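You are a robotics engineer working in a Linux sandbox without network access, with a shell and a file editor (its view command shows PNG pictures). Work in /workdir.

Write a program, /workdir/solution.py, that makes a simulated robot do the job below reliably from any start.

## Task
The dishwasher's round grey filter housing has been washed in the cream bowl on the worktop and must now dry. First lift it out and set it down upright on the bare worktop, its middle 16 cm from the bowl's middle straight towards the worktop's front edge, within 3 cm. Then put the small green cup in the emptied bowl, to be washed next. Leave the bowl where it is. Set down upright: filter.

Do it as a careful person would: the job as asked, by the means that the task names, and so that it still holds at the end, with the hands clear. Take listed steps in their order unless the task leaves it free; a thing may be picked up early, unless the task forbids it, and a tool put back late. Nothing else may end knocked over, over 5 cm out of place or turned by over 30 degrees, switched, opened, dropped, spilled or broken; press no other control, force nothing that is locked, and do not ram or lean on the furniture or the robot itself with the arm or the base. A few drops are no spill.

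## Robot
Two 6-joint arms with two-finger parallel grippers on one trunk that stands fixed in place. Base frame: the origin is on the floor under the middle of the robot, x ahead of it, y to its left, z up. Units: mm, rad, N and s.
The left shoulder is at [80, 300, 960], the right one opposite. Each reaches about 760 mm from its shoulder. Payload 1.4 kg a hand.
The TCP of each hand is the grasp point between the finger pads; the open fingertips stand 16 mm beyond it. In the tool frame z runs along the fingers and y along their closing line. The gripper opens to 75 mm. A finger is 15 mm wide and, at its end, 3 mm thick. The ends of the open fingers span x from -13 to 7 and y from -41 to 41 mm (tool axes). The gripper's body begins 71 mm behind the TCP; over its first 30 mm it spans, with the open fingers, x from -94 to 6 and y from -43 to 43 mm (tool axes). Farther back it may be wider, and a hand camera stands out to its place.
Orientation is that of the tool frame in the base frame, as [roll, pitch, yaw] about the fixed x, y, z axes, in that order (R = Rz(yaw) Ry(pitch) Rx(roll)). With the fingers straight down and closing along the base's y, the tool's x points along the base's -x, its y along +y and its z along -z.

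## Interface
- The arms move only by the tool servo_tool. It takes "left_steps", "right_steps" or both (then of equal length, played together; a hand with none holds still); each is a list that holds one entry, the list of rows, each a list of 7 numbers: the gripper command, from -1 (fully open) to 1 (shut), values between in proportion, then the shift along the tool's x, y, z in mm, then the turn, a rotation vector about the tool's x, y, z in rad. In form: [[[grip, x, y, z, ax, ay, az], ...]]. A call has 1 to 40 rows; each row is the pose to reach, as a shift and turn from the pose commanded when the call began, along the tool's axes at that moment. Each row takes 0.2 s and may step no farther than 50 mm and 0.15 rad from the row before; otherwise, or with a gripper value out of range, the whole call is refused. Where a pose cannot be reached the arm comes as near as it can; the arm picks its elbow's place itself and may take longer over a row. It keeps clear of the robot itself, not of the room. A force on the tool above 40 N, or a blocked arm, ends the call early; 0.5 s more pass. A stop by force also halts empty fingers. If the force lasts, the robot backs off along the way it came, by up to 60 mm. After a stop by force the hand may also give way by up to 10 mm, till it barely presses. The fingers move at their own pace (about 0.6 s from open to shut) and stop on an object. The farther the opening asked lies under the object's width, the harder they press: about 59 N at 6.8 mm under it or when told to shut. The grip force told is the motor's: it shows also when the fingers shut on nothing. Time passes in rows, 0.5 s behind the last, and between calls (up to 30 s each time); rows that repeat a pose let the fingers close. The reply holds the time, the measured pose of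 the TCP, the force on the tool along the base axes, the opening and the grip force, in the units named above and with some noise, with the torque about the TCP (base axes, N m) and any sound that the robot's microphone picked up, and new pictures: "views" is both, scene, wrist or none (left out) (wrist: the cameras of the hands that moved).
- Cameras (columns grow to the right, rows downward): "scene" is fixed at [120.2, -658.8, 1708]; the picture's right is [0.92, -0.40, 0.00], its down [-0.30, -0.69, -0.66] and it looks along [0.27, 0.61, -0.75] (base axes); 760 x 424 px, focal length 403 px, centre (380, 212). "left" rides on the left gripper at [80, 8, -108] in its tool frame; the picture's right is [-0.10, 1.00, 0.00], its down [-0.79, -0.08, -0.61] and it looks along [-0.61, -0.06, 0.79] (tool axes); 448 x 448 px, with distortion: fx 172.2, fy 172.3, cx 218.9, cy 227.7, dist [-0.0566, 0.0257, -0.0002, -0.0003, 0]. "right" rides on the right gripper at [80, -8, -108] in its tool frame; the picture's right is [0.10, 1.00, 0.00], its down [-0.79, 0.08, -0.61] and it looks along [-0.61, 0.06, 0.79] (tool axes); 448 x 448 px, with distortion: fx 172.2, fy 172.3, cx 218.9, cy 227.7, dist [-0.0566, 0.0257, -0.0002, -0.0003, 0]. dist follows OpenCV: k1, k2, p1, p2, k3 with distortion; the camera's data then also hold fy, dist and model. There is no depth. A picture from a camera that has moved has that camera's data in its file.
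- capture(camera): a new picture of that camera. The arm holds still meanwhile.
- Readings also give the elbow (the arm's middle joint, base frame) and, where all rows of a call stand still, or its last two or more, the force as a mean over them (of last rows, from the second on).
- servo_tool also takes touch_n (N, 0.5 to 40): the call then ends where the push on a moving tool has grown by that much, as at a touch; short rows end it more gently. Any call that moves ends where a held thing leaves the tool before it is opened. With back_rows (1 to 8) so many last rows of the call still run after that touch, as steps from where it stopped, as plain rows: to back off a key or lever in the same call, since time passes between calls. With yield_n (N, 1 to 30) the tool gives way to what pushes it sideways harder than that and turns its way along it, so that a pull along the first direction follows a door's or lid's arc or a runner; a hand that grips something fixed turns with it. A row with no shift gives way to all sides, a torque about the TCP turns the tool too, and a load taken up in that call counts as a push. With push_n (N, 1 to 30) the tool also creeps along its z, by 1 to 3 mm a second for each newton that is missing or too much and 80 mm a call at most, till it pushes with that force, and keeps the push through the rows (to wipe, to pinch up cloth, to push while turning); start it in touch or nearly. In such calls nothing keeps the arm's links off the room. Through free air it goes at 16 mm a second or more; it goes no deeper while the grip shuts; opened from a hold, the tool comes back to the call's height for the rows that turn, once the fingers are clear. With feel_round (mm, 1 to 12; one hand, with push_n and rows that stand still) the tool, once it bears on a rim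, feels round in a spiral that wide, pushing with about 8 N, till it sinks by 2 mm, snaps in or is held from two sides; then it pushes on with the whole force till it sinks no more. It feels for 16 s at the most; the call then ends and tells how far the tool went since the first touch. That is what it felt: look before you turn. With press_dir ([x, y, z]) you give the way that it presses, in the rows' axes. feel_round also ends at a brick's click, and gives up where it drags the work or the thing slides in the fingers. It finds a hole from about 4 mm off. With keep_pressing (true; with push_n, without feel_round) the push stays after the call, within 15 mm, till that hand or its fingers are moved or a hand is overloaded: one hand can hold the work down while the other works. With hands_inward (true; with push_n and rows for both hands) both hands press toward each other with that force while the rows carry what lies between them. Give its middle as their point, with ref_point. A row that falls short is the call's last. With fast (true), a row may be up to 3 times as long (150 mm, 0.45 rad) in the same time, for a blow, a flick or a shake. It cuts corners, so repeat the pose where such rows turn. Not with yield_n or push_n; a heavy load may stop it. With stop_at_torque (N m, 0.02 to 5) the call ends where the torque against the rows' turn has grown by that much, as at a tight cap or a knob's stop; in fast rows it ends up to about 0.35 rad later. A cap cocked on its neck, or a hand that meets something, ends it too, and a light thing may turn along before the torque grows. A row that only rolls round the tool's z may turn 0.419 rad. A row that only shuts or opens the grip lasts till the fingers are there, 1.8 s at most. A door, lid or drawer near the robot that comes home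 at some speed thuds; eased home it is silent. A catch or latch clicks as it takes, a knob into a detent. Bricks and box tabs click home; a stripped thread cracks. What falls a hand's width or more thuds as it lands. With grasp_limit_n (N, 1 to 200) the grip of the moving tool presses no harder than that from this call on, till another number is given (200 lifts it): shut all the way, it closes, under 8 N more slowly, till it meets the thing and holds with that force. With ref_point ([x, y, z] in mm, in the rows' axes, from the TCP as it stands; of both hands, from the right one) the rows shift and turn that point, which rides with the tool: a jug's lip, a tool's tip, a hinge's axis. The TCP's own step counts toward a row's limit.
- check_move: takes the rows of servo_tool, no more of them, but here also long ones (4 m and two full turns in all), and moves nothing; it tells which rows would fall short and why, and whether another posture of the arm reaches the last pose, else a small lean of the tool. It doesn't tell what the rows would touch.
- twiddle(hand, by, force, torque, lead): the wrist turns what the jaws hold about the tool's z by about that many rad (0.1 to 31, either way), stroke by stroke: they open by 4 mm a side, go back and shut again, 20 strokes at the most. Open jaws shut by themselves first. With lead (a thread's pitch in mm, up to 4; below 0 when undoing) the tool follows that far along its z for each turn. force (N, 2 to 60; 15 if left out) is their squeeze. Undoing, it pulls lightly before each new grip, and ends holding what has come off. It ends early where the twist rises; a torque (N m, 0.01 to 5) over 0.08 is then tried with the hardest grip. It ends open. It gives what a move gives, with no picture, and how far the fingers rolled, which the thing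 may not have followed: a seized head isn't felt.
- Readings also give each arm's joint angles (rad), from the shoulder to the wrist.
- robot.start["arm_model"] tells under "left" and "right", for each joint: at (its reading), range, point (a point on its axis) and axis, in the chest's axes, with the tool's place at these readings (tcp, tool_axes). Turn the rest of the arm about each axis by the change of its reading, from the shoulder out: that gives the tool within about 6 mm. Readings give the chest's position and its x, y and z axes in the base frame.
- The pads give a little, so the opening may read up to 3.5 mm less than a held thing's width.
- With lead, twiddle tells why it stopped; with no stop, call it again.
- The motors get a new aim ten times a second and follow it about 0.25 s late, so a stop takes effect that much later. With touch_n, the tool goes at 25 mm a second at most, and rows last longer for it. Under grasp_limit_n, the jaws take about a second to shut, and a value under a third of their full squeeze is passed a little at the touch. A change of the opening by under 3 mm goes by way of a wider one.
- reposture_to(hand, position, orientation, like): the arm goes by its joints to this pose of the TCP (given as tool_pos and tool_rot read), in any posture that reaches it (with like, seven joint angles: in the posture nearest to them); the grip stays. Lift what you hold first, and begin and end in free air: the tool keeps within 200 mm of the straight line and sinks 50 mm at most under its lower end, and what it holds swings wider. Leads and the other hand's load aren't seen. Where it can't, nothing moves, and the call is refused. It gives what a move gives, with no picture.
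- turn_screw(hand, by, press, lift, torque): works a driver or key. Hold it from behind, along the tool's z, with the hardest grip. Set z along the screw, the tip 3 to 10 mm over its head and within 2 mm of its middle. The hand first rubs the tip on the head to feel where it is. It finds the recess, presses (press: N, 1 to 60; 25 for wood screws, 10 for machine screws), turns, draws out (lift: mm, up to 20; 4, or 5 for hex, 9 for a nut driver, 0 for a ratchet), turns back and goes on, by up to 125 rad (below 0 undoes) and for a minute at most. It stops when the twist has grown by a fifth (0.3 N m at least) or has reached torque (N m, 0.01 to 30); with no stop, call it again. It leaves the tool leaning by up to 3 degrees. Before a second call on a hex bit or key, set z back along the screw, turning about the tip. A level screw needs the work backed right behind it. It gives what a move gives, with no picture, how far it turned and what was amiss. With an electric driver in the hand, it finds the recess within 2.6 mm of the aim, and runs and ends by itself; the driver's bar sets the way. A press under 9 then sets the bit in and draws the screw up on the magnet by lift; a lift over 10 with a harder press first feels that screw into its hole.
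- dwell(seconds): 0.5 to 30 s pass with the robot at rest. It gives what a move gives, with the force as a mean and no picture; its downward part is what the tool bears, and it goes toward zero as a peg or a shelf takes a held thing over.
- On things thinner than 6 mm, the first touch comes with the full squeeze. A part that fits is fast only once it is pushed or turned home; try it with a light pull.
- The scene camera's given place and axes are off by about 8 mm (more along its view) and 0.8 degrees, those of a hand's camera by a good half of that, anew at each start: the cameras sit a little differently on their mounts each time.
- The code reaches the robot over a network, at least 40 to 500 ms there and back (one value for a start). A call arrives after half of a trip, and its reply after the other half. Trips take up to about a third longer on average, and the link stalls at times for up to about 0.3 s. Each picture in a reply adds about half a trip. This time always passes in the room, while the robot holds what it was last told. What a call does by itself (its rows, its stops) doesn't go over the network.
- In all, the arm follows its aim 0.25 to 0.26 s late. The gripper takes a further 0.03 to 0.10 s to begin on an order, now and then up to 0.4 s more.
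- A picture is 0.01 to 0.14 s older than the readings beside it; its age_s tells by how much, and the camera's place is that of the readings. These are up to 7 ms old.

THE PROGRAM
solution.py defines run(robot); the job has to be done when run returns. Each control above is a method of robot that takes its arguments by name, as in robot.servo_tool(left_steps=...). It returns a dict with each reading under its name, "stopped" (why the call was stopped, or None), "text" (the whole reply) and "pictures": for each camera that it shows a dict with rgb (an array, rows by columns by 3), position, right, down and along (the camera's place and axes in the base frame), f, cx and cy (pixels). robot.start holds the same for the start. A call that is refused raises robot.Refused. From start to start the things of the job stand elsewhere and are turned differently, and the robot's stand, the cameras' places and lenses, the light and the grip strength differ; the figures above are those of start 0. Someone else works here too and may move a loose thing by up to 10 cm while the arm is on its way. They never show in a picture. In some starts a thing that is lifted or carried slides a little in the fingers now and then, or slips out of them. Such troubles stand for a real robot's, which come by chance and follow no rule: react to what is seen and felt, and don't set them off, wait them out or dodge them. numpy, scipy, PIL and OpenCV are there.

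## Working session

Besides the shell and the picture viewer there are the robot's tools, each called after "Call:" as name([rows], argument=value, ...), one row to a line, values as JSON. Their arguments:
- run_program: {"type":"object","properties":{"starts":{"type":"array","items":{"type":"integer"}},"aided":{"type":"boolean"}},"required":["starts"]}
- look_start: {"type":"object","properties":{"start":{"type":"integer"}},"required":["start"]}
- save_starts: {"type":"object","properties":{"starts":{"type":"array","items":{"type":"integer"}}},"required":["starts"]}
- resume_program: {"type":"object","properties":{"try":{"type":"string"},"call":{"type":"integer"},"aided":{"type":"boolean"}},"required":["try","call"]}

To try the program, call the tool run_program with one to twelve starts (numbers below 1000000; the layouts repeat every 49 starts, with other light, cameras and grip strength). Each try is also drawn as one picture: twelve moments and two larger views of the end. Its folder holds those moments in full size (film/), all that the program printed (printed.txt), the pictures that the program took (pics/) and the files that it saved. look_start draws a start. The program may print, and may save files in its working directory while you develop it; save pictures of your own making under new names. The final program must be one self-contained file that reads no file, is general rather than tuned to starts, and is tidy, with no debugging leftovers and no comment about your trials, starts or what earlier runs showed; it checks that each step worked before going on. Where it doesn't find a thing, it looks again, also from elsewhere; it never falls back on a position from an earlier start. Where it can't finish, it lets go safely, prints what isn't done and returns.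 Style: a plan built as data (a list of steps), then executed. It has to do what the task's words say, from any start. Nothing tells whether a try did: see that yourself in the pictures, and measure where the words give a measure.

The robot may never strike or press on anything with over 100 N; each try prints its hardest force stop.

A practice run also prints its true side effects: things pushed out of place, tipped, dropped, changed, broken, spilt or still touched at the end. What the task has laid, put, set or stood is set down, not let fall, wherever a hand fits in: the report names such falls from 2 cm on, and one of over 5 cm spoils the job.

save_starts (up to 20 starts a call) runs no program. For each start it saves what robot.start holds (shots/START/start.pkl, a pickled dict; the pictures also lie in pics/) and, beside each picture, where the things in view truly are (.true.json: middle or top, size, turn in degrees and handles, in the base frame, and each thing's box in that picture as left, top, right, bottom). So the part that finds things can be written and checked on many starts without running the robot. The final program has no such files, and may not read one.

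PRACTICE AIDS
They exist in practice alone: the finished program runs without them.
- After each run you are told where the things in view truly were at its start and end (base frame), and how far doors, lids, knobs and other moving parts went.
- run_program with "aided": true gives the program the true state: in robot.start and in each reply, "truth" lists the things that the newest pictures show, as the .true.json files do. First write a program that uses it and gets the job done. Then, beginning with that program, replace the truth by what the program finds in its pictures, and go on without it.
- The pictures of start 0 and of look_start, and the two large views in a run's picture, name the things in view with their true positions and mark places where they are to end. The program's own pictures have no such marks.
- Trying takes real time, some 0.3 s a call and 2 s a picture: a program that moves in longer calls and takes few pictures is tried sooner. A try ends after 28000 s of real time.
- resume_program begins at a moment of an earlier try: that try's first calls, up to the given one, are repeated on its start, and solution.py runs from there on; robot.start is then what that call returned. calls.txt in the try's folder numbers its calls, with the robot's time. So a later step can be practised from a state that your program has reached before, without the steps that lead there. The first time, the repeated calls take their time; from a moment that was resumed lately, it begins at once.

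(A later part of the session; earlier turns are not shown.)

Call:
run_program(starts=[40,41,42,43,44,45,46,47,48,100,101,102])

```text
start 40: the program ran to its end; ended at 199 s after 120 calls; force stops 0; side effects: none; picture: runs/025_start40/film.png
truly, at the start (base frame, mm): dishwasher filter middle [664.0, 150.0, 968.0], turned -90.0 degrees; used espresso cup middle [532.0, -209.0, 938.0], turned -174.0 degrees; used cereal bowl middle [664.0, 150.0, 944.0], turned -90.0 degrees; dishwasher start button middle [349.0, -270.0, 828.0], slid to -0.0 (shut 0.0, open 3.0); dishwasher power button middle [349.0, 60.0, 828.0], slid to -0.0 (shut 0.0, open 3.0); dishwasher program button middle [349.0, -150.0, 828.0], slid to -0.0 (shut 0.0, open 3.0); tall beer glass middle [685.0, -440.0, 1032.0], turned -90.0 degrees; detergent tablet middle [657.0, -582.0, 921.0], turned -90.0 degrees
truly, at the end (base frame, mm): dishwasher filter middle [506.0, 147.0, 954.0], turned -97.0 degrees; kitchen unit worktop top [689.0, 283.0, 910.0], turned -90.0 degrees; used espresso cup middle [655.0, 145.0, 946.0], turned -180.0 degrees; used cereal bowl middle [664.0, 150.0, 944.0], turned -90.0 degrees; dishwasher start button middle [349.0, -270.0, 828.0], slid to -0.0 (shut 0.0, open 3.0); tall beer glass middle [685.0, -440.0, 1032.0], turned -90.0 degrees
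truly, parts that move: dishwasher start button slides from 0 (shut) to 3 (open) mm: -0 at the start, -0 to -0 on the way, -0 at the end; dishwasher power button slides from 0 (shut) to 3 (open) mm: -0 at the start, -0 to -0 on the way, -0 at the end; dishwasher program button slides from 0 (shut) to 3 (open) mm: -0 at the start, -0 to -0 on the way, -0 at the end
Done.

start 41: the program ran to its end; ended at 207 s after 117 calls; force stops 0; side effects: none; picture: runs/025_start41/film.png
truly, at the start (base frame, mm): dishwasher filter middle [692.0, 150.0, 968.0], turned -90.0 degrees; kitchen unit worktop top [689.0, 283.0, 910.0], turned -90.0 degrees; used espresso cup middle [559.0, -165.0, 938.0], turned 163.0 degrees; used cereal bowl middle [692.0, 150.0, 944.0], turned -90.0 degrees; dishwasher start button middle [349.0, -270.0, 828.0], slid to -0.0 (shut 0.0, open 3.0); dishwasher power button middle [349.0, 60.0, 828.0], slid to -0.0 (shut 0.0, open 3.0); dishwasher program button middle [349.0, -150.0, 828.0], slid to -0.0 (shut 0.0, open 3.0); tall beer glass middle [685.0, -440.0, 1032.0], turned -90.0 degrees
truly, at the end (base frame, mm): dishwasher filter middle [532.0, 148.0, 954.0], turned -93.0 degrees; used espresso cup middle [692.0, 159.0, 946.0], turned 162.0 degrees; used cereal bowl middle [692.0, 152.0, 944.0], turned -93.0 degrees; dishwasher start button middle [349.0, -270.0, 828.0], slid to -0.0 (shut 0.0, open 3.0); used mug middle [500.0, 752.0, 957.0], turned -90.0 degrees; tall beer glass middle [685.0, -440.0, 1032.0], turned -90.0 degrees
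truly, parts that move: dishwasher start button slides from 0 (shut) to 3 (open) mm: -0 at the start, -0 to -0 on the way, -0 at the end; dishwasher power button slides from 0 (shut) to 3 (open) mm: -0 at the start, -0 to -0 on the way, -0 at the end; dishwasher program button slides from 0 (shut) to 3 (open) mm: -0 at the start, -0 to -0 on the way, -0 at the end
Done.

start 42: the program ran to its end; ended at 131 s after 79 calls; force stops 0; side effects: none; picture: runs/025_start42/film.png
truly, at the start (base frame, mm): dishwasher filter middle [655.0, 150.0, 968.0], turned -90.0 degrees; kitchen unit worktop top [689.0, 283.0, 910.0], turned -90.0 degrees; used espresso cup middle [466.0, -126.0, 938.0], turned -158.0 degrees; used cereal bowl middle [655.0, 150.0, 944.0], turned -90.0 degrees; dishwasher start button middle [349.0, -270.0, 828.0], slid to -0.0 (shut 0.0, open 3.0); dishwasher power button middle [349.0, 60.0, 828.0], slid to -0.0 (shut 0.0, open 3.0); dishwasher program button middle [349.0, -150.0, 828.0], slid to -0.0 (shut 0.0, open 3.0); tall beer glass middle [685.0, -440.0, 1032.0], turned -90.0 degrees
truly, at the end (base frame, mm): dishwasher filter middle [496.0, 146.0, 954.0], turned -98.0 degrees; kitchen unit worktop top [689.0, 283.0, 910.0], turned -90.0 degrees; used espresso cup middle [655.0, 148.0, 946.0], turned -161.0 degrees; used cereal bowl middle [655.0, 150.0, 944.0], turned -90.0 degrees; dishwasher start button middle [349.0, -270.0, 828.0], slid to -0.0 (shut 0.0, open 3.0)
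truly, parts that move: dishwasher start button slides from 0 (shut) to 3 (open) mm: -0 at the start, -0 to -0 on the way, -0 at the end; dishwasher power button slides from 0 (shut) to 3 (open) mm: -0 at the start, -0 to -0 on the way, -0 at the end; dishwasher program button slides from 0 (shut) to 3 (open) mm: -0 at the start, -0 to -0 on the way, -0 at the end
Done.

start 43: the program ran to its end; ended at 193 s after 108 calls; force stops 0; side effects: none; picture: runs/025_start43/film.png
truly, at the start (base frame, mm): dishwasher filter middle [670.0, 103.0, 968.0], turned -90.0 degrees; kitchen unit worktop top [739.0, 333.0, 910.0], turned -90.0 degrees; used espresso cup middle [553.0, -173.0, 938.0], turned 97.0 degrees; used cereal bowl middle [670.0, 103.0, 944.0], turned -90.0 degrees; dishwasher power button middle [399.0, 110.0, 828.0], slid to -0.0 (shut 0.0, open 3.0); dishwasher program button middle [399.0, -100.0, 828.0], slid to -0.0 (shut 0.0, open 3.0); used teaspoon middle [715.0, -160.0, 917.0], turned -82.0 degrees; kitchen unit cupboard door middle [429.0, -502.0, 510.0], turned to 0.0 degrees (shut 0.0, open 94.0)
truly, at the end (base frame, mm): dishwasher filter middle [514.0, 97.0, 954.0], turned -88.0 degrees; kitchen unit worktop top [739.0, 333.0, 910.0], turned -90.0 degrees; used espresso cup middle [673.0, 107.0, 946.0], turned 102.0 degrees; used cereal bowl middle [670.0, 103.0, 944.0], turned -90.0 degrees; dishwasher start button middle [399.0, -220.0, 828.0], slid to -0.0 (shut 0.0, open 3.0)
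truly, parts that move: dishwasher power button slides from 0 (shut) to 3 (open) mm: -0 at the start, -0 to -0 on the way, -0 at the end; dishwasher program button slides from 0 (shut) to 3 (open) mm: -0 at the start, -0 to -0 on the way, -0 at the end; kitchen unit cupboard door turns from 0 (shut) to 94 (open) degrees: 0 at the start, 0 to 0 on the way, 0 at the end; dishwasher start button slides from 0 (shut) to 3 (open) mm: -0 at the start, -0 to -0 on the way, -0 at the end
Done.

start 44: the program ran to its end; ended at 420 s after 189 calls; force stops 0; side effects: used espresso cup was let fall 4 cm into its place; picture: runs/025_start44/film.png
truly, at the start (base frame, mm): dishwasher filter middle [665.0, 150.0, 968.0], turned -90.0 degrees; used espresso cup middle [602.0, -74.0, 938.0], turned -168.0 degrees; used cereal bowl middle [665.0, 150.0, 944.0], turned -90.0 degrees; dishwasher start button middle [349.0, -270.0, 828.0], slid to -0.0 (shut 0.0, open 3.0); dishwasher power button middle [349.0, 60.0, 828.0], slid to -0.0 (shut 0.0, open 3.0); dishwasher program button middle [349.0, -150.0, 828.0], slid to -0.0 (shut 0.0, open 3.0)
truly, at the end (base frame, mm): dishwasher filter middle [509.0, 149.0, 954.0], turned -98.0 degrees; kitchen unit worktop top [689.0, 283.0, 910.0], turned -90.0 degrees; used espresso cup middle [570.0, 166.0, 1001.0], turned -156.0 degrees; used cereal bowl middle [665.0, 150.0, 944.0], turned -90.0 degrees; dishwasher start button middle [349.0, -270.0, 828.0], slid to -0.0 (shut 0.0, open 3.0); used mug middle [500.0, 752.0, 957.0], turned -90.0 degrees
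truly, parts that move: dishwasher start button slides from 0 (shut) to 3 (open) mm: -0 at the start, -0 to -0 on the way, -0 at the end; dishwasher power button slides from 0 (shut) to 3 (open) mm: -0 at the start, -0 to -0 on the way, -0 at the end; dishwasher program button slides from 0 (shut) to 3 (open) mm: -0 at the start, -0 to -0 on the way, -0 at the end
Setback: the left arm stopped short: stopped in row 23 (left hand): the held thing left the tool; the commanded pose is now the measured one
Setback: the cup isn't in the left hand's picture
Setback: the cup isn't in the left hand's picture
Setback: the cup isn't in the left hand's picture
Setback: the cup isn't in the left hand's picture
Setback: the cup isn't in the left hand's picture
Setback: the cup isn't in the left hand's picture
Setback: no hand can take the cup to its place
Setback: the cup isn't in the left hand's picture
Setback: no hand can take the cup to its place
Setback: the cup can't be made out in the bowl
Not done: put the cup in the bowl

start 45: the program ran to its end; ended at 275 s after 165 calls; force stops 0; side effects: none; picture: runs/025_start45/film.png
truly, at the start (base frame, mm): dishwasher filter middle [670.0, 120.0, 968.0], turned -90.0 degrees; kitchen unit worktop top [739.0, 333.0, 910.0], turned -90.0 degrees; used espresso cup middle [592.0, -181.0, 938.0], turned -30.0 degrees; used cereal bowl middle [670.0, 120.0, 944.0], turned -90.0 degrees; dishwasher power button middle [399.0, 110.0, 828.0], slid to -0.0 (shut 0.0, open 3.0); dishwasher program button middle [399.0, -100.0, 828.0], slid to -0.0 (shut 0.0, open 3.0); used teaspoon middle [715.0, -160.0, 917.0], turned -82.0 degrees; kitchen unit cupboard door middle [429.0, -502.0, 510.0], turned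 to 0.0 degrees (shut 0.0, open 94.0)
truly, at the end (base frame, mm): dishwasher filter middle [513.0, 116.0, 954.0], turned -89.0 degrees; kitchen unit worktop top [739.0, 333.0, 910.0], turned -90.0 degrees; used espresso cup middle [675.0, 115.0, 942.0], turned 28.0 degrees; used cereal bowl middle [671.0, 120.0, 944.0], turned -91.0 degrees; dishwasher start button middle [399.0, -220.0, 828.0], slid to -0.0 (shut 0.0, open 3.0)
truly, parts that move: dishwasher power button slides from 0 (shut) to 3 (open) mm: -0 at the start, -0 to -0 on the way, -0 at the end; dishwasher program button slides from 0 (shut) to 3 (open) mm: -0 at the start, -0 to -0 on the way, -0 at the end; kitchen unit cupboard door turns from 0 (shut) to 94 (open) degrees: 0 at the start, 0 to 0 on the way, 0 at the end; dishwasher start button slides from 0 (shut) to 3 (open) mm: -0 at the start, -0 to -0 on the way, -0 at the end
Setback: the left arm stopped short: stopped in row 11 (left hand): the held thing left the tool; the commanded pose is now the measured one
Setback: the left arm stopped short: stopped in row 10 (left hand): the held thing left the tool; the commanded pose is now the measured one
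Done.

start 46: the program ran to its end; ended at 245 s after 124 calls; force stops 0; side effects: none; picture: runs/025_start46/film.png
truly, at the start (base frame, mm): dishwasher filter middle [670.0, 227.0, 968.0], turned -90.0 degrees; used espresso cup middle [410.0, -106.0, 938.0], turned 105.0 degrees; used cereal bowl middle [670.0, 227.0, 944.0], turned -90.0 degrees; dishwasher start button middle [399.0, -270.0, 828.0], slid to -0.0 (shut 0.0, open 3.0); dishwasher program button middle [399.0, -150.0, 828.0], slid to -0.0 (shut 0.0, open 3.0); dishwasher power button middle [399.0, 60.0, 828.0], slid to -0.0 (shut 0.0, open 3.0); used teaspoon middle [715.0, -210.0, 917.0], turned -82.0 degrees; cutlery drawer middle [651.0, 554.0, 751.0], slid to 0.0 (shut 0.0, open 420.0)
truly, at the end (base frame, mm): dishwasher filter middle [517.0, 226.0, 954.0], turned -89.0 degrees; kitchen unit worktop top [739.0, 283.0, 910.0], turned -90.0 degrees; used espresso cup middle [668.0, 224.0, 940.0], turned 131.0 degrees; used cereal bowl middle [670.0, 227.0, 944.0], turned -90.0 degrees; dishwasher start button middle [399.0, -270.0, 828.0], slid to -0.0 (shut 0.0, open 3.0)
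truly, parts that move: dishwasher start button slides from 0 (shut) to 3 (open) mm: -0 at the start, -0 to -0 on the way, -0 at the end; dishwasher program button slides from 0 (shut) to 3 (open) mm: -0 at the start, -0 to -0 on the way, -0 at the end; dishwasher power button slides from 0 (shut) to 3 (open) mm: -0 at the start, -0 to -0 on the way, -0 at the end; cutlery drawer slides from 0 (shut) to 420 (open) mm: 0 at the start, 0 to 0 on the way, 0 at the end; dishwasher door turns from 0 (shut) to 90 (open) degrees: 0 at the start, 0 to 0 on the way, 0 at the end
Setback: the left arm stopped short: stopped in row 9 (left hand): the held thing left the tool; the commanded pose is now the measured one
Setback: the left arm stopped short: stopped in row 10 (left hand): the held thing left the tool; the commanded pose is now the measured one
Done.

start 47: the program ran to its end; ended at 274 s after 137 calls; force stops 0; side effects: none; picture: runs/025_start47/film.png
truly, at the start (base frame, mm): dishwasher filter middle [670.0, 159.0, 968.0], turned -90.0 degrees; kitchen unit worktop top [739.0, 233.0, 910.0], turned -90.0 degrees; used espresso cup middle [587.0, -201.0, 938.0], turned 176.0 degrees; used cereal bowl middle [670.0, 159.0, 944.0], turned -90.0 degrees; dishwasher start button middle [399.0, -320.0, 828.0], slid to -0.0 (shut 0.0, open 3.0); dishwasher power button middle [399.0, 10.0, 828.0], slid to -0.0 (shut 0.0, open 3.0); used teaspoon middle [715.0, -260.0, 917.0], turned -82.0 degrees; cutlery drawer middle [651.0, 504.0, 751.0], slid to 0.0 (shut 0.0, open 420.0)
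truly, at the end (base frame, mm): dishwasher filter middle [512.0, 158.0, 954.0], turned -99.0 degrees; kitchen unit worktop top [739.0, 233.0, 910.0], turned -90.0 degrees; used espresso cup middle [664.0, 164.0, 943.0], turned 101.0 degrees; used cereal bowl middle [670.0, 159.0, 944.0], turned -90.0 degrees; dishwasher start button middle [399.0, -320.0, 828.0], slid to -0.0 (shut 0.0, open 3.0); dishwasher program button middle [399.0, -200.0, 828.0], slid to -0.0 (shut 0.0, open 3.0)
truly, parts that move: dishwasher start button slides from 0 (shut) to 3 (open) mm: -0 at the start, -0 to -0 on the way, -0 at the end; dishwasher power button slides from 0 (shut) to 3 (open) mm: -0 at the start, -0 to -0 on the way, -0 at the end; cutlery drawer slides from 0 (shut) to 420 (open) mm: 0 at the start, 0 to 0 on the way, 0 at the end; dishwasher program button slides from 0 (shut) to 3 (open) mm: -0 at the start, -0 to -0 on the way, -0 at the end
Setback: the left arm stopped short: stopped in row 11 (left hand): the held thing left the tool; the commanded pose is now the measured one
Done.

start 48: the program ran to its end; ended at 126 s after 80 calls; force stops 0; side effects: none; picture: runs/025_start48/film.png
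truly, at the start (base frame, mm): dishwasher filter middle [670.0, 68.0, 968.0], turned -90.0 degrees; kitchen unit worktop top [739.0, 233.0, 910.0], turned -90.0 degrees; used espresso cup middle [432.0, -145.0, 938.0], turned 20.0 degrees; used cereal bowl middle [670.0, 68.0, 944.0], turned -90.0 degrees; dishwasher start button middle [399.0, -320.0, 828.0], slid to -0.0 (shut 0.0, open 3.0); dishwasher power button middle [399.0, 10.0, 828.0], slid to -0.0 (shut 0.0, open 3.0); used teaspoon middle [715.0, -260.0, 917.0], turned -82.0 degrees; cutlery drawer middle [651.0, 504.0, 751.0], slid to 0.0 (shut 0.0, open 420.0)
truly, at the end (base frame, mm): dishwasher filter middle [513.0, 70.0, 954.0], turned -100.0 degrees; kitchen unit worktop top [739.0, 233.0, 910.0], turned -90.0 degrees; used espresso cup middle [690.0, 67.0, 946.0], turned 11.0 degrees; used cereal bowl middle [670.0, 68.0, 944.0], turned -90.0 degrees; dishwasher start button middle [399.0, -320.0, 828.0], slid to -0.0 (shut 0.0, open 3.0); dishwasher program button middle [399.0, -200.0, 828.0], slid to -0.0 (shut 0.0, open 3.0)
truly, parts that move: dishwasher start button slides from 0 (shut) to 3 (open) mm: -0 at the start, -0 to -0 on the way, -0 at the end; dishwasher power button slides from 0 (shut) to 3 (open) mm: -0 at the start, -0 to -0 on the way, -0 at the end; cutlery drawer slides from 0 (shut) to 420 (open) mm: 0 at the start, 0 to 0 on the way, 0 at the end; dishwasher program button slides from 0 (shut) to 3 (open) mm: -0 at the start, -0 to -0 on the way, -0 at the end
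Done.

start 100: the program ran to its end; ended at 138 s after 79 calls; force stops 0; side effects: none; picture: runs/025_start100/film.png
truly, at the start (base frame, mm): dishwasher filter middle [670.0, 235.0, 968.0], turned -90.0 degrees; used espresso cup middle [507.0, -15.0, 938.0], turned -8.0 degrees; used cereal bowl middle [670.0, 235.0, 944.0], turned -90.0 degrees; dishwasher start button middle [399.0, -270.0, 828.0], slid to -0.0 (shut 0.0, open 3.0); dishwasher program button middle [399.0, -150.0, 828.0], slid to -0.0 (shut 0.0, open 3.0); dishwasher power button middle [399.0, 60.0, 828.0], slid to -0.0 (shut 0.0, open 3.0); used teaspoon middle [715.0, -210.0, 917.0], turned -82.0 degrees; cutlery drawer middle [651.0, 554.0, 751.0], slid to 0.0 (shut 0.0, open 420.0)
truly, at the end (base frame, mm): dishwasher filter middle [516.0, 236.0, 954.0], turned -107.0 degrees; kitchen unit worktop top [739.0, 283.0, 910.0], turned -90.0 degrees; used espresso cup middle [685.0, 235.0, 946.0], turned -12.0 degrees; used cereal bowl middle [670.0, 235.0, 944.0], turned -90.0 degrees; dishwasher start button middle [399.0, -270.0, 828.0], slid to -0.0 (shut 0.0, open 3.0)
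truly, parts that move: dishwasher start button slides from 0 (shut) to 3 (open) mm: -0 at the start, -0 to -0 on the way, -0 at the end; dishwasher program button slides from 0 (shut) to 3 (open) mm: -0 at the start, -0 to -0 on the way, -0 at the end; dishwasher power button slides from 0 (shut) to 3 (open) mm: -0 at the start, -0 to -0 on the way, -0 at the end; cutlery drawer slides from 0 (shut) to 420 (open) mm: 0 at the start, 0 to 0 on the way, 0 at the end
Done.

start 101: the program ran to its end; ended at 211 s after 121 calls; force stops 0; side effects: none; picture: runs/025_start101/film.png
truly, at the start (base frame, mm): dishwasher filter middle [620.0, 159.0, 968.0], turned -90.0 degrees; used espresso cup middle [400.0, -200.0, 938.0], turned 156.0 degrees; used cereal bowl middle [620.0, 159.0, 944.0], turned -90.0 degrees; dishwasher start button middle [349.0, -320.0, 828.0], slid to -0.0 (shut 0.0, open 3.0); dishwasher program button middle [349.0, -200.0, 828.0], slid to -0.0 (shut 0.0, open 3.0); dishwasher power button middle [349.0, 10.0, 828.0], slid to -0.0 (shut 0.0, open 3.0); tall beer glass middle [685.0, -490.0, 1032.0], turned -90.0 degrees
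truly, at the end (base frame, mm): dishwasher filter middle [460.0, 160.0, 954.0], turned -96.0 degrees; kitchen unit worktop top [689.0, 233.0, 910.0], turned -90.0 degrees; used espresso cup middle [612.0, 170.0, 946.0], turned 159.0 degrees; used cereal bowl middle [620.0, 159.0, 944.0], turned -90.0 degrees; dishwasher start button middle [349.0, -320.0, 828.0], slid to -0.0 (shut 0.0, open 3.0); used mug middle [500.0, 702.0, 957.0], turned -90.0 degrees
truly, parts that move: dishwasher start button slides from 0 (shut) to 3 (open) mm: -0 at the start, -0 to -0 on the way, -0 at the end; dishwasher program button slides from 0 (shut) to 3 (open) mm: -0 at the start, -0 to -0 on the way, -0 at the end; dishwasher power button slides from 0 (shut) to 3 (open) mm: -0 at the start, -0 to -0 on the way, -0 at the end; cutlery drawer slides from 0 (shut) to 420 (open) mm: 0 at the start, 0 to 0 on the way, 0 at the end
Setback: the left arm stopped short: stopped in row 10 (left hand): the held thing left the tool; the commanded pose is now the measured one
Setback: the left arm stopped short: stopped in row 11 (left hand): the held thing left the tool; the commanded pose is now the measured one
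Done.

start 102: the program ran to its end; ended at 144 s after 81 calls; force stops 0; side effects: none; picture: runs/025_start102/film.png
truly, at the start (base frame, mm): dishwasher filter middle [670.0, 137.0, 968.0], turned -90.0 degrees; kitchen unit worktop top [739.0, 233.0, 910.0], turned -90.0 degrees; used espresso cup middle [489.0, -232.0, 938.0], turned -28.0 degrees; used cereal bowl middle [670.0, 137.0, 944.0], turned -90.0 degrees; dishwasher start button middle [399.0, -320.0, 828.0], slid to -0.0 (shut 0.0, open 3.0); dishwasher program button middle [399.0, -200.0, 828.0], slid to -0.0 (shut 0.0, open 3.0); dishwasher power button middle [399.0, 10.0, 828.0], slid to -0.0 (shut 0.0, open 3.0); used teaspoon middle [715.0, -260.0, 917.0], turned -82.0 degrees; cutlery drawer middle [651.0, 504.0, 751.0], slid to 0.0 (shut 0.0, open 420.0)
truly, at the end (base frame, mm): dishwasher filter middle [512.0, 134.0, 954.0], turned -89.0 degrees; kitchen unit worktop top [739.0, 233.0, 910.0], turned -90.0 degrees; used espresso cup middle [684.0, 132.0, 946.0], turned -7.0 degrees; used cereal bowl middle [670.0, 137.0, 944.0], turned -90.0 degrees; dishwasher start button middle [399.0, -320.0, 828.0], slid to -0.0 (shut 0.0, open 3.0); dishwasher program button middle [399.0, -200.0, 828.0], slid to -0.0 (shut 0.0, open 3.0)
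truly, parts that move: dishwasher start button slides from 0 (shut) to 3 (open) mm: -0 at the start, -0 to -0 on the way, -0 at the end; dishwasher program button slides from 0 (shut) to 3 (open) mm: -0 at the start, -0 to -0 on the way, -0 at the end; dishwasher power button slides from 0 (shut) to 3 (open) mm: -0 at the start, -0 to -0 on the way, -0 at the end; cutlery drawer slides from 0 (shut) to 420 (open) mm: 0 at the start, 0 to 0 on the way, 0 at the end
Done.
```

```bash
cd /workdir && sed -n 420,900p solution.py
```

```text
            offset, weight = colour_borders(view, lines, steps, drawing.colour[inner], drawing.colour[outer])
        else:
            offset, weight = sharp_borders(view, lines, steps)
        middle = pose.apply(shape.middle)
        points = view.camera.p + unit(view.ray(at)) * drawing.range[inner, None]
        moves = [np.broadcast_to(axis, points.shape) for axis in np.eye(3)]
        moves += [np.cross(axis, points - middle) for axis in pose.R.T[:2]]
        slope = np.stack([((view.project(points + 1e-3 * move)[0] - at) * normal).sum(1) / 1e-3 for move in moves], 1)
        tipping = to_rotvec(least_turn(prior.R[:, 2], pose.R[:, 2])) @ pose.R[:, :2]
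        drift = np.r_[middle - prior.apply(shape.middle), tipping]
        noise, step = max(0.6, reach / 4), np.zeros(5)
        for softness in (3, 2, 1, 1):
            trust = weight / (1 + ((offset - slope @ step) / (softness * noise)) ** 2) / (2.5 * noise) ** 2
            step = np.linalg.solve(slope.T * trust @ slope + stiffness, slope.T * trust @ offset - stiffness @ drift)
        rotation = pose.R @ from_rotvec(np.r_[step[3:], 0])
        pose = Pose(middle + step[:3] - rotation @ shape.middle, rotation)
    return pose


def slide(view, shape, pose, others, distance):
    """Shift a pose over the worktop to where the picture's colours fit it best; also how well they do."""
    middle = pose.apply(shape.middle)
    pixel, depth = view.project(middle)
    reach = int(distance * view.K[0, 0] / depth)
    drawing = Drawing(view, [(shape, pose)] + others, margin=6)
    own = drawing.own[drawing.quad]
    colours = drawing.colour[drawing.quad]
    around = cv2.dilate(own.astype(np.uint8), np.ones((11, 11))).astype(bool) & (drawing.quad == 0)
    low, high = drawing.low - reach, drawing.high + reach
    window = view.colour[max(low[1], 0):high[1], max(low[0], 0):high[0]]
    window = np.pad(window, [(max(-low[k], 0), max(high[k] - view.size[k], 0)) for k in (1, 0)] + [(0, 0)])
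    fit, total = np.zeros((2 * reach + 1, 2 * reach + 1)), 1.0
    for colour in np.unique(colours[own]):
        lead, part = window @ (EVIDENCE[colour] - EVIDENCE[WOOD]), own & (colours == colour)
        weight = np.sqrt(part.sum())
        fit += weight * cv2.matchTemplate(lead, np.float32(part / part.sum()), cv2.TM_CCORR)
        fit -= weight * cv2.matchTemplate(lead.clip(0), np.float32(around / (around.sum() + 1)), cv2.TM_CCORR)
        total += weight
    row, column = np.unravel_index(np.argmax(fit), fit.shape)
    moved = view.at_height(pixel + (column - reach, row - reach), middle[2])
    return fit.max() / total, pose.shifted(moved - middle)


def match(view, shape, pose, others):
    """The share of a thing's colour borders that a picture shows where this pose has them.

    In glare or deep shade colours fail, so a mere sharp edge counts too, though for less, and only
    as far as the thing's main colours show at all.
    """
    drawing = Drawing(view, [(shape, pose)] + others, scale=3)
    at, normal, _, _ = drawing.edges()
    inside, outside = (drawing.colour[drawing.quads_at(at + side * normal)] for side in (-1.2, 1.2))
    telling = np.abs(EVIDENCE[inside] - EVIDENCE[outside]).max(1) > 0.55
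    if telling.sum() < 20:
        return 0.0
    steps = np.arange(-5, 5.1, 0.5)
    lines = at[:, None] + steps[:, None] * normal[:, None]
    offset, clear = colour_borders(view, lines, steps, inside, outside)
    sharp_offset, sharp = sharp_borders(view, lines, steps)
    scores = np.maximum(clear * (np.abs(offset) < 2.1), CLEAR_MATCH * sharp * (np.abs(sharp_offset) < 1.6))
    presence = drawing.presence(MAIN_COLOURS[shape]) if shape in MAIN_COLOURS else 1.0
    return float(scores[telling].mean() * min(presence / 0.4, 1))


def handle_fit(view, shape, pose, others):
    """How well the picture shows a handle where this pose has it."""
    if shape is CUP:
        return Drawing(view, [(shape, pose)] + others).agreement()
    ends = view.project(pose.apply(np.array([(-30, 0, BAR_HEIGHT), (30, 0, BAR_HEIGHT)])))[0]
    direction = unit(ends[1] - ends[0])
    half = BAR_RADIUS * view.K[0, 0] / view.project(pose.apply(UP * BAR_HEIGHT))[1]
    across = np.linspace(-1, 1, 17)[:, None] * (1.3 * half + 1.5) * (-direction[1], direction[0])
    strip = np.log(sample(view.rgb, np.linspace(*ends, 24)[:, None] + across).mean(-1) + 10)
    streaks = np.abs(np.median(strip[:, 2:] - strip[:, :-2], axis=0)).mean()
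    return streaks / (np.abs(strip[2:] - strip[:-2])[:, 5:-5].mean() + 0.05)


def spin_to_handle(view, shape, pose, others, slack):
    """Turn a pose about its own axis till its handle lies on the picture's; beyond the slack only with good reason."""
    angles = np.arange(-1, 1, 1 / 24) * shape.period / 2
    fits = np.array([handle_fit(view, shape, pose.spun(angle), others) for angle in angles])
    spread = np.ptp(fits)
    fits -= 0.5 * spread * np.minimum((angles / slack.spin) ** 2, 1)
    good = np.clip(fits - fits.max() + 0.15 * spread + 1e-9, 0, None)
    gaps = wrap(angles - angles[np.argmax(fits)], shape.period)
    good[np.abs(gaps) > shape.period / 8] = 0
    return pose.spun(angles[np.argmax(fits)] + np.average(gaps, weights=good))


def tiles(view, shape, guess, radius, spacing):
    """Poses spread round a guess, those just outside the picture drawn in."""
    steps = spacing * np.arange(-round(radius / spacing), round(radius / spacing) + 1)
    for x, y in itertools.product(steps, steps):
        middle = guess.apply(shape.middle) + (x, y, 0)
        pixel, depth = view.project(middle)
        border = min(shape.radius * view.K[0, 0] / max(depth, 1), 60)
        shown = view.at_height(np.clip(pixel, border, view.size - border), middle[2])
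        if np.hypot(x, y) <= radius + spacing / 2 and depth > 40 and length(shown - middle) < spacing:
            yield guess.shifted(shown - guess.apply(shape.middle))


def search(view, shape, guess, others, radius, slack):
    """How well a picture bears out the likeliest pose within a radius of a guess, and that pose."""
    spacing = length(guess.p - view.camera.p) / 6
    rough = [slide(view, shape, tile, others, min(0.7 * spacing, radius))
             for tile in tiles(view, shape, guess, radius, spacing)]
    reaches = (12, 12, 8, 6, 4, 3, 3, 3) if spacing < 80 else (6, 4, 3, 3)
    best, tried = (0.0, guess), []
    for _, pose in sorted(rough + [(0.25, guess)], key=first, reverse=True):
        if flat_distance(pose.p, guess.p) > 1.5 * radius or any(flat_distance(pose.p, p) < 15 for p in tried):
            continue
        tried.append(pose.p)
        start, pose = pose, align(view, shape, pose, others, pose, slack, reaches)
        if slack.spin and shape in (CUP, FILTER):
            pose = align(view, shape, spin_to_handle(view, shape, pose, others, slack), others, start, slack, (3, 3))
        best = max(best, (match(view, shape, pose, others), pose), key=first)
        if best[0] > CLEAR_MATCH or len(tried) == 4:
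            break
    return best


def disc(radius, height):
    """Points spread over a level disc."""
    steps = np.arange(-radius, radius, min(radius / 3, 8)) + 0.1
    points = np.stack(combinations(steps, steps, [height]), -1)
    return points[length(points[:, :2]) < radius]


def likeliest_spot(view, shape, guess, radius):
    """The spot within a radius of a guess where a picture shows most of a thing's main colours."""
    spots = guess.p + disc(radius, 0.8 * shape.radius)
    shares = view.share(MAIN_COLOURS[shape], spots[:, None] + disc(shape.radius, 0))
    return spots[np.argmax(shares * (spots[:, 0] < FARTHEST_X))]


def search_fallen(view, shape, middle, others, slack, in_bowl):
    """Like search, for a thing that lies on its side near a point, or leans any way in the bowl."""
    found, slack = [], replace(slack, lean=rad(8))
    for lean, azimuth in itertools.product(BOWL_LEANS if in_bowl else [LYING_LEAN[shape]], rad(np.arange(0, 360, 30))):
        rotation = turn(UP, azimuth) @ turn(Y_AXIS, lean) @ turn(UP, np.pi / 2)
        pose = Pose(middle - rotation @ shape.middle, rotation)
        if not in_bowl:
            pose = pose.shifted(UP * (WORKTOP_Z - pose.apply(shape.corners)[:, 2].min()))
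        found.append(search(view, shape, pose, others, 15 if in_bowl else 35, replace(slack, spin=0)))
    likeliest = sorted(found, key=first, reverse=True)[:3]
    slack = replace(slack, spin=np.inf)
    return max((search(view, shape, pose, others, 10, slack) for _, pose in likeliest), key=first)


# ---------------------------------------------------------------- arms

JOINTS = [0, 1, 3, 4, 5, 6]
SHOULDER = np.eye(6)[1]
FRICTION = np.array([3, 11, 3, 3, 4, 4]) / 1000  # how far each joint trails its aim
FULL_OPENING = 75.0


class Setback(Exception):
    """A step didn't work out."""


class Linkage:
    """An arm's kinematics: a swing, three parallel hinges, and a wrist whose two axes meet."""

    def __init__(self, model, chest):
        self.at, self.limits = np.array(model["at"])[JOINTS], np.array(model["range"])[JOINTS]
        self.points = chest.apply(np.array(model["point"])[JOINTS])
        self.axes = unit(np.array(model["axis"])[JOINTS] @ chest.R.T)
        self.tool = chest @ Pose(np.array(model["tcp"]), from_rotvec(to_rotvec(np.array(model["tool_axes"]).T)))
        self.wrist = self.points[4] + self.axes[4] * ((self.points[5] - self.points[4]) @ self.axes[4])

    def pose(self, angles):
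        pose = self.tool
        for point, axis, change in zip(self.points[::-1], self.axes[::-1], (angles - self.at).T[::-1]):
            rotation = turn(axis, change)
            pose = Pose(point - rotation @ point, rotation) @ pose
        return pose

    def solve(self, pose):
        """The joint angles for a pose, and the reach (mm) and joint travel (rad) that are left to spare."""
        base, shoulder, elbow, hinge = self.points[:4]
        vertical, across, _, _, sideways, last = self.axes
        motion = pose @ self.tool.inverse()
        swing = angle_about(vertical, self.wrist - base, motion.apply(self.wrist) - base)
        unswung = turn(vertical, -swing)
        motion = Pose(base - unswung @ base, unswung) @ motion
        side = np.sign(np.cross(across, last) @ sideways)
        pitch = angle_about(across, sideways, side * np.cross(across, motion.R @ last))
        rest = turn(across, -pitch) @ motion.R
        yaw = angle_about(sideways, last, rest @ last)
        roll = angle_about(last, sideways, turn(sideways, -yaw) @ rest @ sideways)
        span = motion.apply(self.wrist) + turn(across, pitch) @ (hinge - self.wrist) - shoulder
        upper, fore = elbow - shoulder, hinge - elbow
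        cosine = (length(span) ** 2 - upper @ upper - fore @ fore) / (2 * length(upper) * length(fore))
        bend = np.arccos(np.clip(cosine, -1, 1)) - angle_about(across, upper, fore)
        lift = angle_about(across, upper + turn(across, bend) @ fore, span)
        angles = self.at + np.stack([swing, lift, bend, pitch - lift - bend, yaw, roll], -1)
        travel = np.minimum(angles - self.limits[:, 0], self.limits[:, 1] - angles).min(-1)
        return angles, length(upper) + length(fore) - length(span), travel


class Arm:
    """One arm. Its poses are true ones: the readings, mended by the error that its camera last saw."""

    def __init__(self, robot, side):
        self.robot, self.side = robot, side
        chest = Pose(np.array(robot.start["chest position"]), np.array(robot.start["chest axes"]).T)
        self.linkage = Linkage(robot.start["arm_model"][side], chest)
        self.shift, self.twist = np.zeros(3), np.eye(3)
        self.camera_offsets, self.failed_ways = [], []
        self.grip = -1.0
        self.read(robot.start)
        self.aim, self.way, self.sag = self.angles, np.zeros(6), np.zeros(6)

    def read(self, reply):
        self.reading = Pose(np.array(reply[f"{self.side}_tool_pos"]),
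                            Rotation.from_euler("xyz", reply[f"{self.side}_tool_rot"]).as_matrix())
        self.angles = self.linkage.solve(self.reading)[0]
        self.opening = reply[f"{self.side}_gripper_width"]
        return reply

    def mended(self, pose):
        return Pose(pose.p + self.shift, self.twist @ pose.R)

    def mend(self, correction):
        tool = correction @ self.tool
        self.shift, self.twist = tool.p - self.reading.p, tool.R @ self.reading.R.T

    @property
    def tool(self):
        return self.mended(self.reading)

    @property
    def parts(self):
        return [(fingers(self.opening), self.tool), (PALM, self.tool)]

    def solve(self, pose):
        return self.linkage.solve(Pose(pose.p - self.shift, self.twist.T @ pose.R))

    def angles_for(self, pose):
        angles, reach, travel = self.solve(pose)
        if reach < 1 or travel < 0.01:
            raise Setback(f"a pose is out of the {self.side} arm's reach")
        return angles

    def send(self, rows, **options):
        reply = self.read(self.robot.servo_tool(**{f"{self.side}_steps": [rows]}, **options))
        if reply["stopped"] or "out of reach" in reply["text"]:
            self.aim, self.way = self.angles, np.zeros(6)
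            raise Setback(f"the {self.side} arm stopped short: {reply['stopped'] or 'out of reach'}")
        return reply

    def view(self):
        """A new picture. Where open fingers show in it, they tell how the camera sits on its mount."""
        picture = self.send([[self.grip] + 6 * [0.0]], views="wrist")["pictures"][self.side]
        view = View(picture, self.tool @ self.reading.inverse())
        if self.opening > FULL_OPENING - 3:
            (shape, tool), palm = self.parts
            seen = align(view, shape, tool, [palm], tool, Slack(6, 6, rad(0.3)), (12, 8, 6, 4, 3, 3, 3))
            self.camera_offsets.append((match(view, shape, seen, [palm]), (tool.inverse() @ seen).p))
        clearest = sorted(self.camera_offsets, key=first, reverse=True)[:3]
        if clearest:
            view.camera = view.camera.shifted(-self.tool.R @ np.median([offset for _, offset in clearest], axis=0))
        return view

    def play(self, aims, pace):
        """Lead the joints through some aims, the tool going pace mm a row at most."""
        path = [self.aim]
        for aim in aims:
            fine = self.linkage.pose(np.linspace(path[-1], aim, 21))
            steps = fine[:-1].inverse() @ fine[1:]
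            rows = 20 * max(length(steps.p).max(), 400 * length(to_rotvec(steps.R)).max()) / pace
            path.extend(np.linspace(path[-1], aim, int(rows) + 2)[1:])
        for start in range(0, len(path) - 1, 40):
            poses = self.linkage.pose(np.array(path[start:start + 41]))
            steps = poses[0].inverse() @ poses[1:]
            self.send(np.c_[np.full(len(steps.p), self.grip), steps.p, to_rotvec(steps.R)].tolist())
        self.aim = path[-1]

    def follow(self, waypoints, pace=20):
        """Take the joints through some angles, aiming beyond them by as much as they trail."""
        aims, last = [], self.angles
        for angles in waypoints:
            self.way = np.where(np.abs(angles - last) > 0.0015, np.sign(angles - last), self.way)
            lead = self.sag + FRICTION * self.way
            aims += [angles + lead] if aims else [last + lead, angles + lead]
            last = angles
        self.play(aims + aims[-1:], pace)
        self.sag = np.clip(self.sag + 0.4 * (last - self.angles), -0.03, 0.03)

    def reach(self, pose, tolerance=2.0, pace=10):
        for _ in range(3):
            self.follow([self.angles_for(pose)], pace)
            if length(self.tool.p - pose.p) < tolerance:
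                break
        if length(self.tool.p - pose.p) > tolerance + 6:
            raise Setback(f"something is in the {self.side} hand's way")

    def lower(self, goal, till_touch=True):
        """Sink by the shoulder to some joint angles, or on till the hand stops following; then stop pressing."""
        end = self.linkage.pose(goal).p
        down = SHOULDER / flat_distance(end, self.linkage.points[1])
        for height in (34, 24):
            self.follow([goal - height * down], 12)
        if self.reading.p[2] - end[2] > 32:
            raise Setback(f"something is in the {self.side} hand's way")
        lead, heights = self.aim - self.angles, 2 * [self.reading.p[2]]
        for sunk in range(4, 64, 4):
            self.play(2 * [self.aim + 4 * down], 10)
            heights.append(self.reading.p[2])
            touches = heights[-3] - heights[-1] < 3 and heights[0] - heights[-1] < sunk - 5.5
            if touches or not till_touch and heights[-1] < end[2] + 1:
                return self.play(2 * [self.angles + lead], 10)
        raise Setback(f"there is nothing under the {self.side} hand's load")

    def open_to(self, opening):
        self.grip = 1 - 2 * min(opening / FULL_OPENING, 1)
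        self.play(2 * [self.aim], 10)

    def release(self, opening):
        self.open_to(opening)
        self.sag = np.zeros(6)

    def withdraw(self, tool, distance):
        """Draw back along the fingers from a pose: upward if they are level, else easing the lower one down."""
        slope = tool.R[2, 1]
        way = unit(-tool.R[:, 2] + (0.5 * UP if abs(slope) < 0.2 else -slope * tool.R[:, 1] / 6))
        self.follow([self.solve(tool.shifted(way * gone))[0] for gone in (0, distance / 2, distance)], 8)

    def rest_pose(self, swing):
        """The tool drawn back from the worktop and swung outward, as the readings have it."""
        base = self.linkage.points[0]
        azimuth = swing * np.sign(base[1])
        return Pose(np.r_[base[:2], WORKTOP_Z] + turn(UP, azimuth) @ (240, 0, 180), pointing(azimuth, rad(30)))

    def reposture(self, pose):
        self.read(self.robot.reposture_to(hand=self.side, position=pose.p.tolist(),
                                          orientation=Rotation.from_matrix(pose.R).as_euler("xyz").tolist()))
        self.aim = self.linkage.solve(pose)[0]
        self.way, self.sag = np.sign(self.aim - self.angles), np.zeros(6)


# ---------------------------------------------------------------- choosing grasps and paths

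FINGER_TIP, FINGER_ROOT = 16.0, -71.0
# The palm with the wrist, and the camera on its stalk, as boxes in the tool frame.
HAND_BOXES = np.array([[(-94, -55, -200), (8, 55, FINGER_ROOT)], [(8, -24, -135), (97, 24, -102)]])
HAND_POINTS = np.array([point for low, high in HAND_BOXES for point in itertools.product(*np.linspace(low, high, 3).T)]
                       + list(itertools.product((-4, 7), (-40, 0, 40), (-30, FINGER_TIP))))
APPROACH, WORST_COST = 35.0, 3.0
AZIMUTHS = rad(np.arange(0, 360, 10))


def hand_gap(tool, opening, points):
    """How near the hand comes to some points; below 0 where one lies inside it."""
    x, y, z = np.moveaxis(tool.inverse().apply(points).astype(np.float32), -1, 0)
    thick, back = (np.interp(z, FINGER[:, 0], FINGER[:, k]) for k in (1, 2))
    gaps = []
    for low, high in [((back, opening / 2, FINGER_ROOT), (7, opening / 2 + thick, FINGER_TIP)), *HAND_BOXES]:
        beyond = [np.maximum(a - value, value - b) for value, a, b in zip((x, np.abs(y), z), low, high)]
        outside = np.sqrt(sum(np.maximum(part, 0) ** 2 for part in beyond))
        gaps.append((outside + np.minimum(np.maximum.reduce(beyond), 0)).min(-1))
    return np.min(gaps, axis=0)


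class Handling:
    """The ways to hold a thing: tool poses [azimuth, style] in its own frame, each with a cost.

    widths are the least and greatest openings of a good hold. The thing is let go at the first of leans, or,
    with the fingers level, at most the second of them away from that.
    """

    def __init__(self, shape, styles, opening, widths, leans=(0, 0), costs=0.0):
        self.shape, self.opening, self.widths, self.leans = shape, opening, widths, leans
        self.grasps = Pose(np.zeros(3), turn(UP, AZIMUTHS[:, None])) @ styles
        self.costs = costs + np.zeros(self.grasps.p.shape[:2])
        open_ = self.costs < np.inf
        self.costs[open_] += np.exp(-(hand_gap(self.grasps[open_], opening, shape.corners) - 5) / 1.5) / 2

    def placings(self, place, grasp):
        """The tool's poses [option, ...] for letting go at a place, and their costs."""
        tool, (wanted, most) = place @ grasp, self.leans
        if not most:
            return tool[None], 0.0
        tilts = rad(np.arange(15, 66, 5)).reshape((-1,) + tool.lean.ndim * (1,))
        rotation = pointing(np.arctan2(tool.R[..., 1, 2], tool.R[..., 0, 2]), tilts)
        held = Pose(place.apply(self.shape.middle), rotation @ undone(grasp.R))
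        excess = np.abs(held.lean - wanted) / most
        return held @ grasp.shifted(-self.shape.middle), np.where(excess < 1, 0.8 * excess ** 2, np.inf)


def by_the_bar(tilts, slants):
    """For the filter: the fingers pinch its bar, tilted about it and slanted along it by so many degrees."""
    tilt, roll, slant = combinations(rad(tilts), rad([-90, 90]), rad(slants))
    styles = Pose(UP * BAR_HEIGHT, pointing(0, tilt) @ turn(UP, roll) @ turn(Y_AXIS, -slant)).backed(2)
    across = np.abs(np.cos(AZIMUTHS[:, None])) < 0.01
    return Handling(FILTER, styles, 24.0, (2.5, 14), costs=np.where(across, 0, np.inf))


def by_the_sides():
    """For the standing cup: the fingers close across it, just under its rim."""
    tilt = rad(np.arange(15, 66, 5))
    styles = Pose(np.tile(UP * 45, (len(tilt), 1)), pointing(0, tilt))
    return Handling(CUP, styles, FULL_OPENING, (54, 66), (0, rad(22)))


def by_sides_or_ends():
    """For the cup on its side: the fingers close across it or, where they can't, on its rim and foot."""
    tilt, skew = combinations(rad(np.arange(-65, 136, 10)), rad([-18, -9, 0, 9, 18]))
    sides = Pose(UP * 42, turn(X_AXIS, skew) @ pointing(0, tilt)).backed(2)
    roll, tilt, skew = combinations(rad([-90, 90]), rad([80, 90, 100]), rad([-10, 0, 10]))
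    ends = Pose(CUP.middle, pointing(0, tilt) @ turn(UP, roll + skew)).backed(2)
    costs = np.r_[np.zeros(len(sides.p)), np.full(len(ends.p), 0.4)]
    styles = Pose(np.r_[sides.p, ends.p], np.r_[sides.R, ends.R])
    return Handling(CUP, styles, FULL_OPENING, (45, 72), (LYING_LEAN[CUP], rad(50)), costs)


HANDLING = {FILTER: by_the_bar(range(0, 56, 5), range(-10, 51, 10)), CUP: by_the_sides()}
FALLEN_HANDLING = {FILTER: by_the_bar(range(0, 66, 5), range(-30, 81, 10)), CUP: by_sides_or_ends()}


@dataclass(frozen=True)
class Move:
    """One carry: the arm, its tool's pose in the thing's frame, and the thing's pose when let go."""
    cost: float
    arm: Arm
    grasp: Pose
    place: Pose


def cheapest(moves):
    return min((move for move in moves if move and move.cost < np.inf), key=lambda move: move.cost, default=None)


def pose_costs(arm, tools, opening, obstacles, costs=0.0):
    """How awkward each tool pose is to reach and leave, by the room that joints and hand have left."""
    costs = costs + np.zeros(tools.lean.shape)
    for distance in (0, APPROACH):
        fit = costs < WORST_COST
        way = tools[fit].backed(distance)
        angles, reach, travel = arm.solve(way)
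        more = np.where((reach > 3) & (travel > 0.03), np.exp(-reach / 10) + np.exp(-travel / 0.06), np.inf)
        more += 0.1 * (angles[:, 4] - np.pi / 2) ** 2 + 0.002 * (angles[:, 5] - arm.angles[5]) ** 2
        costs[fit] += more + np.exp(-(way.apply(HAND_POINTS)[..., 2].min(-1) - WORKTOP_Z - 4) / 6)
    for distance, (shape, pose) in itertools.product((0, APPROACH), obstacles):
        near = (costs < WORST_COST) & (flat_distance(tools.p, pose.p) < 280)
        gaps = hand_gap(tools[near].backed(distance), opening, pose.apply(shape.corners))
        costs[near] += np.exp(-(gaps - 3) / 6) / 2
    return np.where(costs < WORST_COST, costs, np.inf)


def place_costs(arm, handling, spot, obstacles, styles=slice(None)):
    """The cost of letting go on a spot, by the hand's azimuth and style."""
    tools, costs = handling.placings(standing(*spot), handling.grasps[:, styles])
    return pose_costs(arm, tools, handling.opening, obstacles, costs).min(0)


def by_yaw(costs):
    """Costs [hand's azimuth, style] as [thing's yaw, azimuth in its frame, style]."""
    steps = np.arange(len(AZIMUTHS))
    return costs[np.add.outer(steps, steps) % len(steps)]


def best_move(arms, handling, pose, targets, obstacles):
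    """The cheapest carry to one of some (spot, further cost by the thing's yaw there) targets."""
    moves, turning, tools = [], 0.02 * wrap(AZIMUTHS - pose.yaw) ** 2, pose @ handling.grasps
    for arm in arms:
        picks = pose_costs(arm, tools, handling.opening, obstacles, handling.costs)
        picks += sum(0.6 * np.exp(-(length(tools.R[..., 2] - way) / 0.35) ** 2) for way in arm.failed_ways)
        styles = np.argsort(picks.min(0))[:12 if handling.leans[0] else None]
        for spot, further in targets if picks.min() < np.inf else []:
            costs = picks[:, styles] + by_yaw(place_costs(arm, handling, spot, obstacles, styles))
            costs += (turning + further)[:, None, None]
            yaw, azimuth, style = np.unravel_index(np.argmin(costs), costs.shape)
            grasp = handling.grasps[azimuth, styles[style]]
            moves.append(Move(costs.min(), arm, grasp, standing(*spot, AZIMUTHS[yaw])))
    return cheapest(moves)


def halt_targets(arms, handling, spot, halts, obstacles):
    """Spots where the thing could be set down on its way, each with the cost of going on from there."""
```

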